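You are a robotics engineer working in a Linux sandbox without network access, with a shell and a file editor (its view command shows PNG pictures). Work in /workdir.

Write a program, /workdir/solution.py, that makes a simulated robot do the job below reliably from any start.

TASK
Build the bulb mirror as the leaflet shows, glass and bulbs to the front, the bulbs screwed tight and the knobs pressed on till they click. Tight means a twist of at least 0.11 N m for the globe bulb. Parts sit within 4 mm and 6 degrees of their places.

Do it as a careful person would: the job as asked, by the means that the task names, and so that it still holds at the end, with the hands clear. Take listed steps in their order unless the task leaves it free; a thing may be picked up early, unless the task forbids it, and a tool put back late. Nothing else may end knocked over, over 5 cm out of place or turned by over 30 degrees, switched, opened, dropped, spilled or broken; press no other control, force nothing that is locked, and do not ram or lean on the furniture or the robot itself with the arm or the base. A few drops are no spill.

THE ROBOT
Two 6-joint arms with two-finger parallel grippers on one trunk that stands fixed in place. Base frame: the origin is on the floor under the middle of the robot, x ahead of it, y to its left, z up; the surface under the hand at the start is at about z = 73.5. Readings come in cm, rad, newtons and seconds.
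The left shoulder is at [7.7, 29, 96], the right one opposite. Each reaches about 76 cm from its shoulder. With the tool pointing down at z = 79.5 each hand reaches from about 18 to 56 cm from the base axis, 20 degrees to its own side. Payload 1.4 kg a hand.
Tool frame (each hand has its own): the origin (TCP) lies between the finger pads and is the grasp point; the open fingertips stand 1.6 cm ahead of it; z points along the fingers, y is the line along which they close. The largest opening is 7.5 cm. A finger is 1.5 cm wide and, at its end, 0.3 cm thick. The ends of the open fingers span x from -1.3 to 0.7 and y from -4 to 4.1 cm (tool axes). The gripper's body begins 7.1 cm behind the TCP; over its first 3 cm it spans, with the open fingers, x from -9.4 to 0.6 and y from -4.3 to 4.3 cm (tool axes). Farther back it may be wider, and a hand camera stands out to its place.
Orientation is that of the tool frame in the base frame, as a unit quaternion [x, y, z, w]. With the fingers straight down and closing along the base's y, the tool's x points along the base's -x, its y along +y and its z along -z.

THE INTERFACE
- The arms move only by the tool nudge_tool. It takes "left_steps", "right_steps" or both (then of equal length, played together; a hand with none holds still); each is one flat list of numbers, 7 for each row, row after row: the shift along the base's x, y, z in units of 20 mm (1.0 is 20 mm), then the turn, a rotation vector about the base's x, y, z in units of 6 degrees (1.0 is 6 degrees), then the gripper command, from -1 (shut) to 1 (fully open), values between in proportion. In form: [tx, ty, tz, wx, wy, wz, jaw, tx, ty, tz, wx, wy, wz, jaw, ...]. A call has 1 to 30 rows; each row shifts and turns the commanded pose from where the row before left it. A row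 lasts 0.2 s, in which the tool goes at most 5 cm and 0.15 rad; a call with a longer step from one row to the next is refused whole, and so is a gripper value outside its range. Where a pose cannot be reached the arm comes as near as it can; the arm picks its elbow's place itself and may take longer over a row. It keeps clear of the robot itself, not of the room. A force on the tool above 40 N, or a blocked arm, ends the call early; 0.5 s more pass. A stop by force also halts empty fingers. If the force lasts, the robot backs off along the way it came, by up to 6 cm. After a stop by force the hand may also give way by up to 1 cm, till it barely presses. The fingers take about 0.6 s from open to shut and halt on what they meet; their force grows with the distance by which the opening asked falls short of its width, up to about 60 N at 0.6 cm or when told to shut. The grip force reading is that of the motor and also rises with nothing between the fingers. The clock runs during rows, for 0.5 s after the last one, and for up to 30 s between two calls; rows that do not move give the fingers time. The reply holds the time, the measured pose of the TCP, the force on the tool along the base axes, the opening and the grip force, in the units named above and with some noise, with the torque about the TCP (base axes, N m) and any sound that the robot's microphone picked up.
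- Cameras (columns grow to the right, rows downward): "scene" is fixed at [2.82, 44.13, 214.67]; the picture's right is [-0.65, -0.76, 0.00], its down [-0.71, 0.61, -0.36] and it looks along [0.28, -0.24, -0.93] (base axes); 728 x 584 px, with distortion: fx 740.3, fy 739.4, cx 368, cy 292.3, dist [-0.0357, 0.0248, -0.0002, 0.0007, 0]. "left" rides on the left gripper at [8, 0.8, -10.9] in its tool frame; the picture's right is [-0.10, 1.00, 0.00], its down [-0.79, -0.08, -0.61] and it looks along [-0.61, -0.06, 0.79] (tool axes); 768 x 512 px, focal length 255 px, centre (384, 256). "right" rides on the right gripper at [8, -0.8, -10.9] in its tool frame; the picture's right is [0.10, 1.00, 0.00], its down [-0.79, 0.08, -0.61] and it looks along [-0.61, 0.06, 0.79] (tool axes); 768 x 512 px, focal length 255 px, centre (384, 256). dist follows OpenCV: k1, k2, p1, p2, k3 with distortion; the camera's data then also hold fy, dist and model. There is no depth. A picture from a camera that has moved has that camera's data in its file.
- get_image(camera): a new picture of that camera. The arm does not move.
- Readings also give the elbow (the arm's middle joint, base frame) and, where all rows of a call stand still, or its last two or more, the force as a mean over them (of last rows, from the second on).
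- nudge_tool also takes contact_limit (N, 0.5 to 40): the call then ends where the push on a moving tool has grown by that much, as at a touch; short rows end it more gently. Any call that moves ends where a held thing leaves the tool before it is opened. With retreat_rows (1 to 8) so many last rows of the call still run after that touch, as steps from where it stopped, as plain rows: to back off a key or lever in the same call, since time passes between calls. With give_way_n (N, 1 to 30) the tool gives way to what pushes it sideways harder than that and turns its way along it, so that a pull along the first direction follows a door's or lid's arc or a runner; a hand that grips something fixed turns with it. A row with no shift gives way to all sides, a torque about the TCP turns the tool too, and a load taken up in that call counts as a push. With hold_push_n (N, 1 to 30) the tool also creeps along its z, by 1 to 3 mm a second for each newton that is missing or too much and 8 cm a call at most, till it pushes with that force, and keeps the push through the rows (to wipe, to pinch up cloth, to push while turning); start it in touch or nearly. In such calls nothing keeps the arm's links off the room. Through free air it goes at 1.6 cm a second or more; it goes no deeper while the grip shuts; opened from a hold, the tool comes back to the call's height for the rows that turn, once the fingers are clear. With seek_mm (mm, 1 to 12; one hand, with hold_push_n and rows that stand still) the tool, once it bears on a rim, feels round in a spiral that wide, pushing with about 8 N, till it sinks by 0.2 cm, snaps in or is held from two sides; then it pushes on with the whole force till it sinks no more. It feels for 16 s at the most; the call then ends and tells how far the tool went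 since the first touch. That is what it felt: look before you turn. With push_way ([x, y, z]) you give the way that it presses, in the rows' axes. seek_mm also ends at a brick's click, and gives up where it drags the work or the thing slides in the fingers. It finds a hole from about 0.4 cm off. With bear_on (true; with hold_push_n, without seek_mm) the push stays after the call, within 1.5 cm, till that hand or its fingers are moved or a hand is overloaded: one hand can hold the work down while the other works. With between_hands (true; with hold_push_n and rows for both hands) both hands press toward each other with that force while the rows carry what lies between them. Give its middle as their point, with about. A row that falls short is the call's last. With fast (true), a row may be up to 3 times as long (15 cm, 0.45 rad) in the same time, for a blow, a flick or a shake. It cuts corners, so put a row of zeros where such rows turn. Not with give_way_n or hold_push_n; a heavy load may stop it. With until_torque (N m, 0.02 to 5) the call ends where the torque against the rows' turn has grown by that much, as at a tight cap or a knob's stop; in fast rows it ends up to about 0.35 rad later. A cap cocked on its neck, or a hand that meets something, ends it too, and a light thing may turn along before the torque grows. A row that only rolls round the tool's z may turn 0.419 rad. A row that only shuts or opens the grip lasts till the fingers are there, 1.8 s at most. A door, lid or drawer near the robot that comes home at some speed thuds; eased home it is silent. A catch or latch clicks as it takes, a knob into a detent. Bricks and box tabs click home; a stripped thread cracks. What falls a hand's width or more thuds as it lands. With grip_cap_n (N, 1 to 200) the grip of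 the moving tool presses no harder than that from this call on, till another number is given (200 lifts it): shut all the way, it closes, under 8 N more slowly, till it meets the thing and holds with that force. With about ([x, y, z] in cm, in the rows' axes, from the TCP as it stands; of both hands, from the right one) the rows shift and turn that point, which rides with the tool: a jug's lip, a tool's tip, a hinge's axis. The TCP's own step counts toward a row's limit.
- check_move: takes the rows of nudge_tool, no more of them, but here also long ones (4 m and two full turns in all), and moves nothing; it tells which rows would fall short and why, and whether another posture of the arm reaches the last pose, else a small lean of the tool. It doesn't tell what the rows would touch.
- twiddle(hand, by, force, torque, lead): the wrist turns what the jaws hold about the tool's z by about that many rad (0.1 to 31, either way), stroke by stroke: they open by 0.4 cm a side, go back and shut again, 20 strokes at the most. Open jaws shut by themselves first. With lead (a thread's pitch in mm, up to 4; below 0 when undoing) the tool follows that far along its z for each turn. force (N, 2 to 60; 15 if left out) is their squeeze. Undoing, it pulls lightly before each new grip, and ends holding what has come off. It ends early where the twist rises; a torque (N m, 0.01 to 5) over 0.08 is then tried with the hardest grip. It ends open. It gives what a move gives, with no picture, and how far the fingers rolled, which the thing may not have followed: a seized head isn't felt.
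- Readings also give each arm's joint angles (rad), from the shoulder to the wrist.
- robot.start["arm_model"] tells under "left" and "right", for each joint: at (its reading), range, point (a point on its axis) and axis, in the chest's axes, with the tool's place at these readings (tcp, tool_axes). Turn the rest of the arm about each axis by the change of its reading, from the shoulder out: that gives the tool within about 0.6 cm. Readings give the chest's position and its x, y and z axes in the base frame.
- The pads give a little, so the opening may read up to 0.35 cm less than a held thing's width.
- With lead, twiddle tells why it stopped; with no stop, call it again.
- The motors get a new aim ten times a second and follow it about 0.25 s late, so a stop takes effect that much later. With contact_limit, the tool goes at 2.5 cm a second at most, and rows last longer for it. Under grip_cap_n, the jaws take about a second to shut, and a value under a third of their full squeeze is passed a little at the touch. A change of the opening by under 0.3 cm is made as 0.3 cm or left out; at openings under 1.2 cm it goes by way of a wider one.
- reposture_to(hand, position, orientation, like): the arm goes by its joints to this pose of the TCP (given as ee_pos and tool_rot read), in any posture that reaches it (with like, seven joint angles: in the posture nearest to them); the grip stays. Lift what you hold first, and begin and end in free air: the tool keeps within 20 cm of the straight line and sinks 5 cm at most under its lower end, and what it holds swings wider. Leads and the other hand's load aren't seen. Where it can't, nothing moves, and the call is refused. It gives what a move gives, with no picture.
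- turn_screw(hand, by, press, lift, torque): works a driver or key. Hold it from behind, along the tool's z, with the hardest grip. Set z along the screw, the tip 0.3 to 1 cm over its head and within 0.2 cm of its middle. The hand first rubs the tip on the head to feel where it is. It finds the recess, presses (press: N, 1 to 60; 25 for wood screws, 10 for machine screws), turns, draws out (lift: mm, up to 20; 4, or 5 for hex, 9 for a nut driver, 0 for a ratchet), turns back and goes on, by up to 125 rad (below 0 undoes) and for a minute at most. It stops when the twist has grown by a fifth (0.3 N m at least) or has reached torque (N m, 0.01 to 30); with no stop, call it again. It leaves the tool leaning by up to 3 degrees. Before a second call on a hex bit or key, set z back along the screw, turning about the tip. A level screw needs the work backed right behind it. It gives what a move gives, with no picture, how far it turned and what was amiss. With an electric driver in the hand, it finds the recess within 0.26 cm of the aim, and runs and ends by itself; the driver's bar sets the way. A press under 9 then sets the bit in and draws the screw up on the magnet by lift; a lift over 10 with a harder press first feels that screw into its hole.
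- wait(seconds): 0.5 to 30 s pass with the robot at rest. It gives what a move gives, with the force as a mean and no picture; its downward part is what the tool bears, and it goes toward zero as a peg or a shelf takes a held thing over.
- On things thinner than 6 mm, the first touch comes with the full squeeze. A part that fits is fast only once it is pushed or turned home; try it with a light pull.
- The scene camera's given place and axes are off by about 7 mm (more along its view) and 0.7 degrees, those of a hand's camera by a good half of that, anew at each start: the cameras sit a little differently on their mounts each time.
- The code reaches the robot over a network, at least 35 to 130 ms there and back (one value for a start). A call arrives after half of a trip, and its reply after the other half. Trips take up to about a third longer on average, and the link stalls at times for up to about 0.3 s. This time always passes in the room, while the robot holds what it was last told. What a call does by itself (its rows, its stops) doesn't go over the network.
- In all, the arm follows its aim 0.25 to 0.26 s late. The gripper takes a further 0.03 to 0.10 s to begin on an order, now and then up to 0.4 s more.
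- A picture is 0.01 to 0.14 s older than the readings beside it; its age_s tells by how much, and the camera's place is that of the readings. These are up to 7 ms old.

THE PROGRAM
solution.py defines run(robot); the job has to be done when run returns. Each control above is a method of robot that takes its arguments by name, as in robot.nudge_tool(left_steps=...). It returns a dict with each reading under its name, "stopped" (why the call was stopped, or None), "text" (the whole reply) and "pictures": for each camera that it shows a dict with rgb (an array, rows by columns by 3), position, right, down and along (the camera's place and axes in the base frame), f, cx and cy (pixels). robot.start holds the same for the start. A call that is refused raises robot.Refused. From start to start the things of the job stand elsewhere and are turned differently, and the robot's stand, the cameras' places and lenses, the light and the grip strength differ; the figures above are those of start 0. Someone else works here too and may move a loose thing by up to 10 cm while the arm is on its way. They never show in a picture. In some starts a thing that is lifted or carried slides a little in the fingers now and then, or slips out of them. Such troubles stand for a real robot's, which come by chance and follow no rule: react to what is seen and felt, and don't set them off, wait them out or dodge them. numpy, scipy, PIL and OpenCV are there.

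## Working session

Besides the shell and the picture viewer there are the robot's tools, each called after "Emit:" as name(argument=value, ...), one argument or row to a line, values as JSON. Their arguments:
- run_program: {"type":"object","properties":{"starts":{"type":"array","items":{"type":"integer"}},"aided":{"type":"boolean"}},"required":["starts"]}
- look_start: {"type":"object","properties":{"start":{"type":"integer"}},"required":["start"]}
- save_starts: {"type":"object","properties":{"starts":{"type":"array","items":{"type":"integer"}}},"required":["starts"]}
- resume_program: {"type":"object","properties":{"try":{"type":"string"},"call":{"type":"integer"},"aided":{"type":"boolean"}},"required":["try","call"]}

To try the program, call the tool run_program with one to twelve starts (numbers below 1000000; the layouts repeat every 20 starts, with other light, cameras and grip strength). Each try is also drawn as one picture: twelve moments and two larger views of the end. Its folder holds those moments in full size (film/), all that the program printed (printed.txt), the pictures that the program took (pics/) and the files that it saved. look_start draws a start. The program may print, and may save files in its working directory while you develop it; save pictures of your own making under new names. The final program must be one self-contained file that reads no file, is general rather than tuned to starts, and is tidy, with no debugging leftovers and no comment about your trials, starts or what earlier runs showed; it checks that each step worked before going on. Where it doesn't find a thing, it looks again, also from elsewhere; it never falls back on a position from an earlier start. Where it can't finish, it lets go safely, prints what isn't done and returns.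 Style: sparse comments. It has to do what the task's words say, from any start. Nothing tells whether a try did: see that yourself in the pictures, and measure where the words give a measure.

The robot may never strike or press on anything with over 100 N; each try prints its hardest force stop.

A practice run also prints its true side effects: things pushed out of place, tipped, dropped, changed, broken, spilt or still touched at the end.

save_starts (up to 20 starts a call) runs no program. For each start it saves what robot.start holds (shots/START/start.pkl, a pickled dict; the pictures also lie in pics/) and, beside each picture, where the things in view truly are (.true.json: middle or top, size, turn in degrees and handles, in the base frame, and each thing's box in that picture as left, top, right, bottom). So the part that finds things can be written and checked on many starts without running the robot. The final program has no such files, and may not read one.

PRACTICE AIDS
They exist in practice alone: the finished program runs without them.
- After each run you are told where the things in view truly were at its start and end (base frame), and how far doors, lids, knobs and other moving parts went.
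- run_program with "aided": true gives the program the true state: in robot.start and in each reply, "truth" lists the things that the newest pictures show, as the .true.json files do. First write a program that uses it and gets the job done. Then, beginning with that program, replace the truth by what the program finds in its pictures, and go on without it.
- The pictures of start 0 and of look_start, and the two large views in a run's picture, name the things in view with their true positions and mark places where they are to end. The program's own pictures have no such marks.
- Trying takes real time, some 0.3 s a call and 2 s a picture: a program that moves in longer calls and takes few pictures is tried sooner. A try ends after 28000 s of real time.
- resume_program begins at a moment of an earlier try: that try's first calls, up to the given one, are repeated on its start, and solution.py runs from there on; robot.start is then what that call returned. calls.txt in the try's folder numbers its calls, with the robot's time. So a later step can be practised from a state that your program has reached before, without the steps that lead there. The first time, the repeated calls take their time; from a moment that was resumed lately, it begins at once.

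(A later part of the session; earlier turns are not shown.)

```bash
cd /workdir; wc -l src/*.py; cat src/g_grasp.py
```

```text
   211 src/a_geom.py
   225 src/b_shape.py
   356 src/c_see.py
   116 src/d_arm.py
   284 src/e_rig.py
   202 src/f_find.py
   216 src/g_grasp.py
   311 src/h_plan.py
   416 src/i_hands.py
   343 src/j_fit.py
   323 src/k_build.py
    11 src/l_run.py
  3014 total


# ---------------------------------------------------------------- grasps and seats

class Handling:
    """How one kind of part is held, and how it slides down its z to get home."""

    def __init__(self, kind, grasps, costs, widths, firm, twins, stroke, keys):
        body = hand_spheres(0)
        clear = room_for(grasps, body[body[:, 3] > 1.5], Thing(kind).boxes()) > 0.2
        self.grasps, self.costs, self.twins, self.stroke = grasps[clear], costs[clear], twins, stroke
        self.widths, self.firm = (np.broadcast_to(values, len(grasps))[clear] for values in (widths, firm))
        self.keys, self.width, self.pairs = np.array(keys, float), np.max(widths), None

    def pairings(self):
        """Which grasps (rows) leave room for a second hand to come into which others (columns)."""
        if self.pairs is None:
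            first, second = hand_spheres(self.width), hand_spheres(self.width + 2)
            count = len(self.grasps)
            centres, reach = placed(self.grasps, first).reshape(-1, 3), np.tile(first[:, 3], count)[:, None] + second[:, 3]
            self.pairs = np.zeros((count, count), bool)
            for j in np.flatnonzero(self.firm):
                gaps = [cdist(centres, spot) - reach for spot in placed(self.grasps[j] @ move(0, 0, [0, -3]), second)]
                self.pairs[:, j] = np.min(gaps, 0).reshape(count, -1).min(1) > 0
        return self.pairs


def fingertip_depth(tilt, ahead=1.6):
    return ahead * np.cos(tilt * DEG) + 1.0 * abs(np.sin(tilt * DEG))


def handlings():
    spins, table = rz(np.arange(0, 360, 15)), {}
    z, side, tilt, flip = grid((8.5, 10.6, 13), (0, -90, 90, 180), np.arange(-40, 51, 10), (0, 180))
    z, side, tilt, flip = (v[(side == 0) | (z == 10.6)] for v in (z, side, tilt, flip))
    table['post'] = Handling('post', move(0, 0, z) @ rz(90 + side) @ move(-0.5, 0, 0) @ ry(90 + tilt) @ rz(flip),
                             0.12 * abs(z - 10) + abs(tilt - 20) / 100, np.where(side % 180, 3.0, 3.6), True, EYE[None],
                             POCKET_DEPTH, [(-1.8, 0, 0), (1.8, 0, 0)])
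    x, edge, tilt, flip = grid((0, -2, 2), (0, -90), np.arange(-40, 41, 10), (0, 180))
    x, edge, tilt, flip = (v[(edge == 0) | (x == 0)] for v in (x, edge, tilt, flip))
    table['rail'] = Handling('rail', rx(edge) @ move(x, -fingertip_depth(tilt) - 0.05, 0) @ rz(tilt) @ rx(-90) @ rz(flip),
                             0.15 * abs(x) + abs(tilt) / 60, np.where(edge, 3.0, 3.6), True, ry([0, 180]),
                             STUD_TOP - POST_TOP, [(-POCKET_X, 0, -1.8), (POCKET_X, 0, -1.8)])
    x, depth, tilt, flip = grid(np.arange(-7.5, 8, 2.5), (0.4, 2.0, 3.6), np.arange(-40, 41, 10), (0, 180))
    table['pane'] = Handling('pane', move(x, 0, PANE_HEIGHT - depth) @ ry(180 + tilt) @ rz(flip),
                             0.1 * abs(x) + abs(tilt) / 150 + depth / 20, 0.4, True, EYE[None], PANE_HEIGHT + 0.1,
                             [(-PANE_WIDTH / 2, 0, 0), (PANE_WIDTH / 2, 0, 0)])
    tilt = np.arange(-30, 31, 10)
    table['bulb'] = Handling('bulb', ry(180 + tilt), abs(tilt) / 25, 4.0, True, spins, THREAD, [(0, 0, -BULB_TIP)])
    high, aside, tilt = grid((0, 1), (0, -0.3, 0.3), np.arange(-50, 41, 10))
    high, aside, tilt = (v[(aside == 0) | (high == 1) & (abs(tilt) < 25)] for v in (high, aside, tilt))
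    tips = move(aside, 0, 0.4 + fingertip_depth(tilt, 0.8)) @ ry(180 + tilt) @ move(0.2, 0, -0.8)
    costs = high + abs(aside) + abs(tilt) / 80
    table['knob'] = Handling('knob', move(0, 0, 0.4 * high) @ tips, costs, 2.4, high == 0, spins,
                             SHAFT_TOP - BASE_TOP, [(0, 0, 0)])
    table['finial'] = Handling('finial', move(0, 0, 0.85 * high) @ tips, costs, 2.1, aside == 0, spins, 1.3, [(0, 0, 0)])
    return table


def hand_spheres(gap):
    rows = arm_spheres(gap)
    rows = rows[rows[:, 0] == 6]
    return np.c_[rows[:, 1:4], rows[:, 4] + rows[:, 5]]


def stack(*poses):
    return np.stack(np.broadcast_arrays(*poses), -3)


def longest_run(ok):
    """Along the first axis, the length of the longest cyclic run of True and the index where it ends."""
    runs, run = [], np.zeros(ok.shape[1:], int)
    for row in np.concatenate([ok, ok]):
        run = (run + 1) * row
        runs.append(np.minimum(run, len(ok)))
    return np.max(runs, 0), np.argmax(runs, 0) % len(ok)


THREAD, PITCH, TURNS = 1.3, 0.282, 2
HANDLING = handlings()
SPARE = {'post': 2.0, 'rail': 2.0, 'pane': 2.2, 'bulb': 1.6, 'knob': 1.0, 'finial': 1.0}
LIFT, WALL, RIM = 4, 2.25, 0.5


class Seat:
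    """A place in the mirror, in the frame of its base; hosts are the seats of the parts that carry it."""

    def __init__(self, kind, local, hosts=()):
        self.kind, self.local, self.hosts, self.how = kind, local, hosts, HANDLING[kind]
        self.thing, self.done, self.turned, self.tried = None, False, 0, []
        self.poses = self.free = None

    def boxes(self):
        return Thing(self.kind).boxes(self.local)

    def approach(self, grasps):
        """Tool poses at, before and behind the seat, for each twin and grasp."""
        T = self.local @ self.how.twins[:, None] @ grasps
        heights = np.linspace(0, self.how.stroke + 1.8, 2 + int(self.how.stroke / 3))[1:]
        return stack(T, T @ move(0, 0, -3), *[move(self.local[:3, 2] * h) @ T for h in heights])

    def prepare(self, boxes):
        """Finds which twins and grasps keep the hand clear of the mirror."""
        self.poses = self.approach(self.how.grasps)
        self.free = (room_for(self.poses, hand_spheres(self.how.width + 0.8), boxes).min(-1) > 0.1) & self.how.firm

    def merit(self, ease):
        """Merit of each grasp and its best twin, from the ease of each twin (first axis) and grasp."""
        if self.kind != 'bulb':
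            return ease.max(0) - self.how.costs, ease.argmax(0)
        length, end = longest_run(ease > 0)
        return np.interp(length, (4, 5, 7, 10), (-9, 0.3, 1.45, 1.85)) - self.how.costs, end


def mirror_seats():
    """The leaflet's steps in their order."""
    foot = BASE_TOP - POCKET_DEPTH
    posts = [Seat('post', move(x, POCKET_Y, foot)) for x in (POCKET_X, -POCKET_X)]
    rail = Seat('rail', move(0, POCKET_Y, foot + POST_TOP + 1.8), posts)
    seats = posts + [Seat('pane', move(0, POCKET_Y + GROOVE_Y, BASE_TOP), posts), rail]
    seats += [Seat('finial', post.local @ move(0, 0, POST_TOP + 3.6), [post]) for post in posts]
    seats += [Seat('knob', move(x, SHAFT_Y, BASE_TOP)) for x in (-SHAFT_X, SHAFT_X)]
    sockets = [(post, T) for T in SOCKETS['post'] for post in posts[::-1]] + [(rail, T) for T in SOCKETS['rail']]
    seats += [Seat('bulb', host.local @ T @ move(0, 0, BULB_TIP - THREAD), [host]) for host, T in sockets]
    boxes = [Thing('base').boxes(), fixed_box((-50, -50, -9), (50, 50, 0))]
    for seat in seats:
        seat.prepare(np.vstack(boxes))
        boxes.append(seat.boxes())
    return seats


def wall_handles():
    """Tool poses on the walls of the base's empty pockets, and their costs."""
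    x, way, tilt, flip = grid((-1, 1), (0, 1), (-20, -10, 0, 10, 20), (0, 180))
    T = move(np.where(way, 13.4 * x, POCKET_X * x), np.where(way, POCKET_Y, 4.85), BASE_TOP + 0.45) @ rz(90 * way)
    return T @ ry(180 + tilt) @ rz(flip) @ move(0.45, 0, 0), abs(tilt) / 40


def rim_handles():
    x, tilt, flip = grid((0, -1.5, 1.5, -3, 3, -5, 5, -7.5, 7.5), (-20, 0, 20), (0, 180))
    T = move(x, -15.8, TRAY_FLOOR + 0.35 + fingertip_depth(tilt)) @ ry(180 + tilt) @ rz(flip) @ move(0.3, 0, 0)
    return T, abs(x) / 5 + abs(tilt) / 40


def fingertip_handles():
    """Tool poses whose shut fingertips touch a face that looks along -x, low down, and their costs."""
    pitch, lean, roll = grid((12, 25, 38, 50), (0, -20, 20), np.arange(0, 360, 45))
    pitch, lean, roll = (v[(pitch > 30) | (abs(wrap(roll)) > 50)] for v in (pitch, lean, roll))
    reach = abs(np.cos(roll * DEG) * np.cos(pitch * DEG)) + 0.35 * abs(np.sin(roll * DEG))
    T = move(-reach, 0, 1.1 + 0.6 * fingertip_depth(pitch) - 0.96 * np.cos(pitch * DEG)) @ rx(lean)
    return T @ tool((0, 0, 0), 0, pitch, roll) @ move(0.3, 0, -1.6), pitch / 100 + abs(lean) / 60


def pushes(friction_lever=11.0, stride=0.7):
    """Places on the base's sides, with x pointing inward, and the arcs along which a push there slides it."""
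    sides = [(x, -6 * k, 90 * k) for k in (1, -1) for x in np.linspace(-12.8, 12.8, 9)]
    sides += [(-14.5 * k, y, 90 - 90 * k) for k in (1, -1) for y in (-4, 0, 4)]
    x, y, yaw = np.repeat(sides, 3, 0).T
    force = rz(yaw + np.tile((0, -10, 10), len(sides)))[:, :3, 0]
    spin = (x * force[:, 1] - y * force[:, 0]) / friction_lever ** 2
    share = stride / norm(force + spin[:, None] * np.c_[-y, x, 0 * x])
    half = rz(spin * share / 2 / DEG)
    step = half @ move(force * share[:, None]) @ half
    return move(x, y, 0) @ rz(yaw), np.stack([np.linalg.matrix_power(step, k) for k in range(27)], 1)


PUSH_PLACES, PUSH_ARCS = pushes()
STANDOFF = move(-0.9, 0, 0)


def ease_of(room, free=0.6):
    return np.where((room > 3) & (free > 0.1), np.minimum(free, 0.6) + np.minimum(room, 12) / 10, -9)


def comfort(rig, arm, poses, boxes, gap, load=None, wanted=True):
    """How well the arm does at all of these poses (last axis); below 0 where it can't."""
    q = arm.solve(poses)
    room = np.where(wanted, joint_room(q).min(-1), -9)
    free = np.full(room.shape, -9.0)
    free[room > 3] = rig.clearance(arm, q[room > 3], boxes, gap, load).reshape(-1, q.shape[-2]).min(1)
    return ease_of(room, free)


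def rate_picks(rig, arm, thing, pose=None, ignore=(), avoid=()):
    """Ease of each twin and grasp of a part where it lies; in a tight corner the fingers may come very close."""
    how, pose = HANDLING[thing.kind], thing.pose() if pose is None else pose
    T = pose @ how.twins[:, None] @ how.grasps
    poses = stack(T, T @ move(0, 0, -2), T @ move(0, 0, -4), move(Z * LIFT) @ T)
    boxes = [rig.obstacles(arm, [thing, *ignore], other_arm=False), *avoid] + [thing.boxes(pose)] * (thing.kind != 'pane')
    ease = comfort(rig, arm, poses, np.vstack(boxes), how.width + SPARE[thing.kind])
    for brush in (0.1, 0.25) * (thing.kind != 'pane'):
        if ease.max() < 0:
            ease = np.minimum(comfort(rig, arm, poses, padded(np.vstack(boxes), -brush), how.width + 0.9), 0.3)
    return ease


def vantages(rig, arm, points, boxes, blinds, near, count=4000):
    """Free joint readings from which the arm's camera sees the points, with the share seen and the eye."""
    rng, middle = rig.belief.rng, points.mean(0)
    q = rng.uniform(LOW, HIGH, (count, 6))
    T = rz(heading(middle - arm.shoulder[:3, 3]) + rng.normal(0, 15, count)) @ ry(rng.uniform(-10, 115, count)) \
        @ turn(2, q[:, 4] - np.pi / 2) @ turn(0, q[:, 5]) @ FLANGE @ arm.mount
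    pixel = np.c_[rng.uniform(130, 640, count), rng.uniform(70, 260, count)]
    pixel[:, 1] = np.where(abs(pixel[:, 0] - CENTRE[0]) < 190, 35 + pixel[:, 1] / 2, pixel[:, 1])
    sight = unit(np.c_[(pixel - CENTRE) / FOCAL, np.ones(count)])
    T[:, :3, 3] = middle - (T[:, :3, :3] @ sight[..., None])[..., 0] * rng.uniform(*near, (count, 1))
    q = arm.solve(T @ inv(arm.mount))
    keep = np.flatnonzero((joint_room(q) > 5) & (T[:, 2, 3] > TABLE + 6))[:900]
    thing = rig.held(arm)
    keep = keep[rig.clearance(arm, q[keep], boxes, load=thing and (thing, thing.local)) > 1.4][:250]
    mask, seen = hand_mask(arm.mount, arm.gap), []
    for camera in T[keep]:
        uv, depth = project(camera, points)
        seen.append(((depth > 0) & (sample(mask, uv) == 0)
                     & ~blocked(camera[:3, 3], points, blinds, np.full(len(blinds), -0.1))).mean())
    return q[keep], np.array(seen), T[keep, :3, 3]
```

```bash
cd /workdir; cat src/h_plan.py
```

```text
# ---------------------------------------------------------------- planning

FOOTPRINT = np.c_[np.stack(grid(np.linspace(-13.5, 13.5, 15), np.linspace(-5, 5, 6), [1.6]), 1), np.full(90, 1.3)]


def best_sequence(values, first, trips, tolls):
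    """The column for each row that gives the most value less the costs of the first trip and the later ones."""
    total, choices = values[-1], []
    for row, toll in zip(values[-2::-1], tolls[::-1]):
        onward = total - toll * trips
        total = row + onward.max(1)
        choices.append(onward.argmax(1))
    plan = [(total - first).argmax()]
    for choice in choices[::-1]:
        plan.append(choice[plan[-1]])
    return plan


class Planner(Finder):
    """Chooses hands, grasps and where the mirror stands."""

    def __init__(self, robot):
        super().__init__(robot)
        self.seats, self.front_edge, self.middle, self.homes, self.flaws = mirror_seats(), None, None, {}, []

    def group(self, thing):
        return [t for t in self.belief.things if t.known and thing in (t, t.parent)]

    def mirror(self):
        return self.group(self.base)

    def free_arms(self):
        return [arm for arm in self.belief.arms if not self.held(arm)]

    def seat_pose(self, seat):
        """Where a seat truly is, given how the parts that carry it stand."""
        hosts = [host.thing.pose() @ inv(host.local) for host in seat.hosts] or [self.base.pose()]
        if len(hosts) == 1:
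            return hosts[0] @ seat.local
        keys = apply(seat.local, seat.how.keys + Z * seat.how.stroke)
        a, b = apply(hosts[1], keys[0]), apply(hosts[0], keys[1])
        return move((a + b) / 2) @ rz(heading(b - a)) @ move(-keys.mean(0)) @ seat.local

    def mirror_boxes(self, stand, filled):
        return shifted(stand, np.vstack([self.base.boxes(EYE)] + [seat.boxes() for seat in filled]))

    def rate_seat(self, arm, seat, stand=None, grasp=None):
        """Ease of each twin and grasp at a seat, with the earlier seats filled."""
        stand = self.base.pose() if stand is None else stand
        before = self.seats[:self.seats.index(seat)]
        gone = self.loose(*{s.kind for s in before if not s.done} - {seat.kind}) + [seat.thing]
        boxes = np.vstack([self.obstacles(arm, gone + self.mirror(), other_arm=False), self.mirror_boxes(stand, before)])
        poses, wanted = (seat.poses, seat.free) if grasp is None else (seat.approach(grasp[None]), True)
        return comfort(self, arm, stand @ poses, boxes, seat.how.width + 0.8, wanted=wanted)

    def offset(self, tray):
        return norm(difference(tray.pose(), self.homes[tray])[:2]) if tray in self.homes else 0

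    def pulls(self, thing):
        """The distances by which the tray of a large part can be drawn toward the robot."""
        tray = thing.parent
        if tray is None or thing.kind in SMALL:
            return [0]
        most = min(10.5 - self.offset(tray), tray.pose()[0, 3] - 38)
        return np.linspace(0, most, int(most / 3.6) + 2) if most > 1.5 else [0]

    def supply_costs(self, thing, ignore=(), pull=None):
        """For each arm, what it costs to get a part into each grasp."""
        if pull is None:
            each = [self.supply_costs(thing, ignore, pull) for pull in self.pulls(thing)]
            return {arm: np.min([costs[arm] for costs in each], 0) for arm in self.belief.arms}
        how, carrier, costs = HANDLING[thing.kind], thing.parent or thing, {}
        home = carrier.local
        carrier.local = home @ move(0, -pull, 0)
        ease = {arm: rate_picks(self, arm, thing, ignore=ignore).max(0) for arm in self.belief.arms}
        carrier.local = home
        direct = {arm: np.where(ease[arm] > 0, np.maximum(1.4 - ease[arm], 0) / 2, 20) for arm in ease}
        for arm in self.belief.arms:
            if thing.kind in SMALL or thing.kind == 'rail':
                regrasp = 1.0 + direct[arm].min() if thing.kind != 'rail' else 20
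            else:
                regrasp = np.where(how.pairings(), (2.3 + 0.2 * how.costs + direct[self.other(arm)])[:, None], 20).min(0)
            costs[arm] = np.minimum(direct[arm], regrasp) + (0.4 + pull / 40) * (pull > 0)
        return costs

    def supplies(self, seats):
        """The supply costs for each of the coming seats, with the easiest parts used first."""
        costs, gone = [], []
        for kind, group in itertools.groupby(seats, lambda seat: seat.kind):
            parts, count = self.loose(kind), len(list(group))
            each = sorted((self.supply_costs(thing, gone) for thing in parts),
                          key=lambda cost: sum(c.mean() for c in cost.values()))
            costs += (each + [{arm: np.zeros(1) for arm in self.belief.arms}] * count)[:count]
            gone += parts
        return costs

    def stands(self, ignore):
        """Poses of the base on the free table between the trays."""
        x, y, yaw = grid(self.front_edge + np.arange(6, 34, 2), self.middle + np.arange(-10, 11, 2),
                         np.arange(-60, 61, 10))
        T = move(x, y, TABLE) @ rz(yaw - 90)
        parts = [t.boxes() for t in self.loose('post', 'rail')] + [TRUNK]
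        return T[self.fits(T, ignore, 0.8) & (room_for(T, FOOTPRINT, np.vstack(parts)) > 2.8)]

    def leeway(self, T, ignore=()):
        """Free space round the base at each of the poses T."""
        boxes = [self.obstacles(None, [*self.mirror(), *ignore], other_arm=False)[1:], TRUNK]
        boxes += [tray.boxes(home) for tray, home in self.homes.items()]
        return np.minimum(room_for(T, FOOTPRINT, np.vstack(boxes)), T[..., 0, 3] - self.front_edge - 4.5)

    def fits(self, T, ignore, berth):
        return self.leeway(T, ignore) > berth

    def presentable(self, T):
        """Whether the mirror may be left there: facing the robot, and all on the table."""
        return (abs(heading(T[:, :3, 1])) < 36) & (placed(T, FOOTPRINT)[..., 0].min(-1) > self.front_edge - 0.5)

    def reach_merits(self, seat, supply, T):
        """How well a seat is served at each stand, going by the arms' reach alone."""
        best = np.full(len(T), -9.0)
        for arm in self.belief.arms:
            free = seat.free & (supply[arm] < 5)
            poses = (inv(arm.root) @ T)[:, None, None] @ seat.poses[free]
            cramped = ((poses @ inv(FLANGE))[..., :3, 3] < (23, 99, 92)).all(-1)
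            room = joint_room(inverse(arm.side, poses) - arm.errors[0]) - 2 - 99 * cramped
            ease = np.full((len(T),) + free.shape, -9.0)
            ease[:, free] = ease_of(room.min(-1))
            best = np.maximum(best, (seat.merit(ease.swapaxes(0, 1))[0] - supply[arm]).max(1))
        return best

    def stand_merit(self, seat, supply, stand, wary):
        """How well a seat is served at one stand; wary, it marks down what is only just possible."""
        merit = -9
        for arm in self.belief.arms:
            ease = self.rate_seat(arm, seat, stand)
            merit = max(merit, (seat.merit(ease - wary * np.clip(2.5 * (1.2 - ease), 0, 1.2))[0] - supply[arm]).max())
        return min(merit + 1.5, 1) if seat.kind in ('knob', 'finial') else merit

    def choose_stand(self, seats):
        """Plans where the base stands for each coming seat; gives the way to the first stand and the seats it serves."""
        small, here = self.loose(*SMALL), self.base.pose()
        T = self.stands(small)
        T = np.concatenate([[here], T[norm(planar(inv(here) @ T)) > 1.3]])
        supplies, merits = self.supplies(seats), np.ones((len(seats), len(T)))
        for row, seat, supply in zip(merits, seats, supplies):
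            if seat.kind not in ('knob', 'finial'):
                allowed = np.flatnonzero(self.presentable(T) | (seat.kind != 'bulb'))
                row[:] = -9
                for part in np.array_split(allowed, len(allowed) // 100 + 1):
                    row[part] = self.reach_merits(seat, supply, T[part])
        trips = 1.2 + cdist(T[:, :2, 3], T[:, :2, 3]) / 30 + 1.2 * cdist(T[:, :2, 0], T[:, :2, 0])
        first = trips[0] * (1.3 if self.seats[0].done else 0.35)
        trips, first = (costs + 0.7 * ~self.fits(T, [], 0.8) for costs in (trips, first))
        np.fill_diagonal(trips, 0)
        first[0] = 0
        checked = merits < -2
        for attempt in range(90):
            values = np.where(merits > -2, merits + (0.1 + attempt / 100) * checked, -30)
            plan = best_sequence(values, first, trips, [1.3 + 2 * (a.kind == b.kind) for a, b in zip(seats, seats[1:])])
            count = leading(np.diff(plan) == 0) + 1
            fresh = [(i, k) for i, k in enumerate(plan[:count if attempt > 15 else None]) if not checked[i, k]]
            for i, k in fresh:
                checked[i, k], merits[i, k] = True, self.stand_merit(seats[i], supplies[i], T[k], k > 0)
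            if not fresh and merits[0, plan[0]] > -2:
                way = self.drag_way(T[plan[0]], small) if plan[0] else T[:1]
                if way is not None and (plan[0] == 0 or self.can_move(way)):
                    return way, seats[:count]
                first[plan[0]] = 99
        raise NoPlan(f'there is no place for the mirror from which a {seats[0].kind} can be fitted')

    def can_move(self, way):
        """Whether a hand can set the base on its way: by a grip while it is bare, else by a push."""
        if self.seats[0].done:
            return self.plan_push(way[-1]) is not None
        return self.choose_handle(self.base, way, *wall_handles(), WALL + 1.2)[2] >= min(4, len(way))

    def drag_way(self, goal, ignore):
        """Close poses along which the base can slide to a goal, or None."""
        start, rng = level(self.base.pose()), self.belief.rng
        yaw = wrap(heading(goal[:3, 0]) - heading(start[:3, 0]))
        best, berth = None, min(self.leeway(start, ignore) - 0.2, 0.1)
        for attempt in range(60):
            centres = [start[:3, 3], goal[:3, 3]]
            shares = [0, 1]
            if attempt:
                via = np.r_[max(goal[0, 3] + rng.normal(0, 4), self.front_edge + 6), self.middle + rng.normal(0, 2), TABLE]
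                centres[1:1], shares[1:1] = [via, via], [rng.random() * 0.3, 1 - rng.random() * 0.3]
            knots = np.c_[centres, np.array(shares) * yaw / 4]
            knots = np.vstack([knots[:1]] + [subdivide(a, b, 0.7)[1:] for a, b in zip(knots, knots[1:])])
            way = move(knots[:, :3]) @ rz(heading(start[:3, 0]) + knots[:, 3] * 4)
            if self.fits(way[2:], ignore, berth).all():
                cost = len(way) + 30 * (not self.fits(way[2:], [], 0.1).all()) \
                    + 20 * (not self.fits(way[4:], ignore, 0.7).all() if len(way) > 4 else 0)
                if best is None or cost < best[0]:
                    best = cost, way
                if cost == len(way) and not attempt:
                    break

    def choose_handle(self, thing, way, handles, costs, opening, berth=0.0, bent=()):
        """The arm and the tool pose on the base or tray that follow a way farthest, and how many poses that is."""
        riders = np.vstack([t.boxes(EYE if t is thing else t.local) for t in self.group(thing)])
        riders = padded(np.delete(riders, 0 if thing is self.base else 2, 0), berth)
        poses, options = stack(handles, handles @ move(0, 0, -4), *bent), []
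        for arm in self.free_arms():
            boxes = self.obstacles(arm, self.group(thing), other_arm=False)
            count, least, going = np.zeros(len(handles), int), np.full(len(handles), 9.0), True
            for i in sorted({*range(0, len(way), 3), len(way) - 1}):
                near = np.vstack([boxes, shifted(way[i], riders)])
                ease = comfort(self, arm, way[i] @ poses, near, opening, wanted=going)
                going = ease > 0
                count[going], least[going] = i + 1, np.minimum(least, ease)[going]
            score = count / len(way) * 8 + least * (count > 0) - costs
            options.append((score.max(), arm, handles[score.argmax()], count[score.argmax()]))
        return max(options, key=lambda option: option[0])[1:]

    def rate_push(self, start, k, length=None):
        """Arm, tool pose just off the base and the number of strides for which push k is possible."""
        way = start @ PUSH_ARCS[k, :length]
        way = way[:1 + leading(self.fits(way[1:], [], min(self.leeway(start) - 0.1, 0.6)))]
        handles, costs = fingertip_handles()
        # Under load the soft wrist runs ahead of the fingertips.
        ready, bent = PUSH_PLACES[k] @ STANDOFF @ handles, PUSH_PLACES[k] @ move(Z * 1.5) @ ry(9) @ move(-Z * 1.5) @ handles
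        arm, handle, count = self.choose_handle(self.base, way, ready, costs, 0, 0.6, [bent])
        return arm, handle, max(count - 1, 0)

    def plan_push(self, goal):
        """Index and length of the first of two pushes that bring the base nearest to a goal; None if none gains."""
        start, ends = level(self.base.pose()), PUSH_ARCS[:, 1:]
        rest, strides = planar(inv(start @ ends) @ goal), np.arange(ends.shape[1]) + 1
        effort = 1.1 + strides / 30 + 9 * (strides < 3)
        second = cdist(rest.reshape(-1, 3), planar(ends).reshape(-1, 3)).reshape(ends.shape[:2] * 2) + effort
        # What has gone too far away can hardly be pushed back.
        first = effort + np.maximum((start @ ends)[..., 0, 3] - max(start[0, 3], goal[0, 3], 45), 0)
        tried = set()
        for _ in range(250):
            costs = np.minimum(second.min((2, 3)), norm(rest)) + first
            k, i = np.unravel_index(costs.argmin(), costs.shape)
            m, j = np.unravel_index(second[k, i].argmin(), ends.shape[:2])
            if costs[k, i] > norm(planar(inv(start) @ goal)):
                break
            if k not in tried:
                tried.add(k)
                first[k, self.rate_push(start, k)[2]:] = 99
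                continue
            if second[k, i, m, j] >= norm(rest[k, i]):
                return k, i + 2
            count = min(self.rate_push(move(beyond, 0, 0) @ start @ ends[k, i], m)[2] for beyond in (0, 1.3))
            if count > j:
                return k, i + 2
            alike = norm(planar(inv(ends[k, i]) @ ends)) < 2.5
            second[alike, m if count else slice(m - m % 3, m - m % 3 + 3), count:] += 5
        return None

    def tray_pull(self, thing, arm, merit):
        """How far a part's tray has to come forward for the part to be gripped well."""
        return max(self.pulls(thing), key=lambda pull: (merit - self.supply_costs(thing, pull=pull)[arm]).max())

    def choose_part(self, seat):
        """The part and the arm for a seat, with the merit of each grasp there; None where nothing serves."""
        merits = {arm: seat.merit(self.rate_seat(arm, seat))[0] for arm in self.belief.arms}
        options = []
        for thing in self.loose(seat.kind):
            for arm, costs in self.supply_costs(thing).items():
                score = (merits[arm] - costs).max()
                if score > -2:
                    options.append((score - 0.8 * seat.tried.count((thing, arm)), thing, arm, merits[arm]))
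        return max(options, key=lambda option: option[0])[1:] if options else None

    def plan_handover(self, thing, arm, merit, gives):
        """The giver's grasp, this hand's grasp and the pose in which a part changes hands."""
        how, giver, rng = HANDLING[thing.kind], self.other(arm), self.belief.rng
        boxes = np.vstack([self.obstacles(arm, [thing], other_arm=False), TRUNK])
        pairs = np.argwhere(how.pairings() & (gives > -6)[:, None] & (merit > -2))
        count = 2500
        for i, j in pairs[np.argsort(-gives[pairs[:, 0]] - merit[pairs[:, 1]])][:80]:
            tilt = 14 if thing.kind == 'pane' else 60
            T = move(rng.uniform((27, -20, 86), (52, 25, 104), (count, 3))) @ rz(rng.uniform(0, 360, count)) \
                @ rx(rng.normal(0, tilt, count)) @ ry(rng.normal(0, tilt, count)) @ move(-centre_of(thing))
            q = [hand.solve(T[:, None] @ G @ move(0, 0, [0, -4])) for hand, G in zip((giver, arm), how.grasps[[i, j]])]
            room = np.minimum(joint_room(q[0]).min(1), joint_room(q[1]).min(1))
            order = np.argsort(-np.minimum(room, 14) - 40 * T[:, 2, 2] * (thing.kind == 'pane'))
            for k in order[room[order] > 6][:60]:
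                if room_for(T[k], thing.shape.probes, boxes) > 2.5 \
                        and self.clearance(giver, q[0][k], boxes[:-2]).min() > 1.5 \
                        and self.clearance(arm, q[1][k], boxes[:-2]).min() > 1.5 \
                        and self.clearance(arm, q[1][k], giver.boxes(q[0][k, 0], 1), how.width + 2).min() > 0.4:
                    return i, j, T[k]
        raise NoPlan(f'the {thing.kind} cannot be passed from hand to hand')

    def plan_relay(self, thing, arm, carries, merit=None, avoid=()):
        """A grasp with which to move a small part, and a free spot from which a grasp of merit can take it."""
        how, rng, count = HANDLING[thing.kind], self.belief.rng, 600
        boxes = np.vstack([self.obstacles(arm, [thing], other_arm=False), TRUNK, *avoid])
        spots = np.c_[self.front_edge + rng.uniform(3, 34, count), self.middle + arm.side * rng.uniform(-12, 46, count),
                      np.full(count, TABLE)]
        spots[:, 2] = self.floor_at(spots)
        free = room_for(move(spots), np.array([[0, 0, 1.5, 1.2]]), boxes[boxes[:, 11] + boxes[:, 14] > TABLE + 1])
        spots = spots[free > 2]
        options = []
        for spot in spots[np.argsort(norm(spots - thing.pose()[:3, 3]))][::max(1, len(spots) // 24)]:
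            there = rate_picks(self, arm, thing, move(spot), avoid=avoid[-1:])
            carry = carries + there.max(0)
            score = carry.max() + (0 if merit is None else (there.max(0) + merit).max())
            options.append((score - 0.025 * len(options), carry.argmax(), move(spot) @ how.twins[there[:, carry.argmax()].argmax()]))
        best = max(options, key=lambda option: option[0], default=[-9])
        if best[0] < -2:
            raise NoPlan(f'there is no free spot for the {thing.kind}')
        return best[1:]
```

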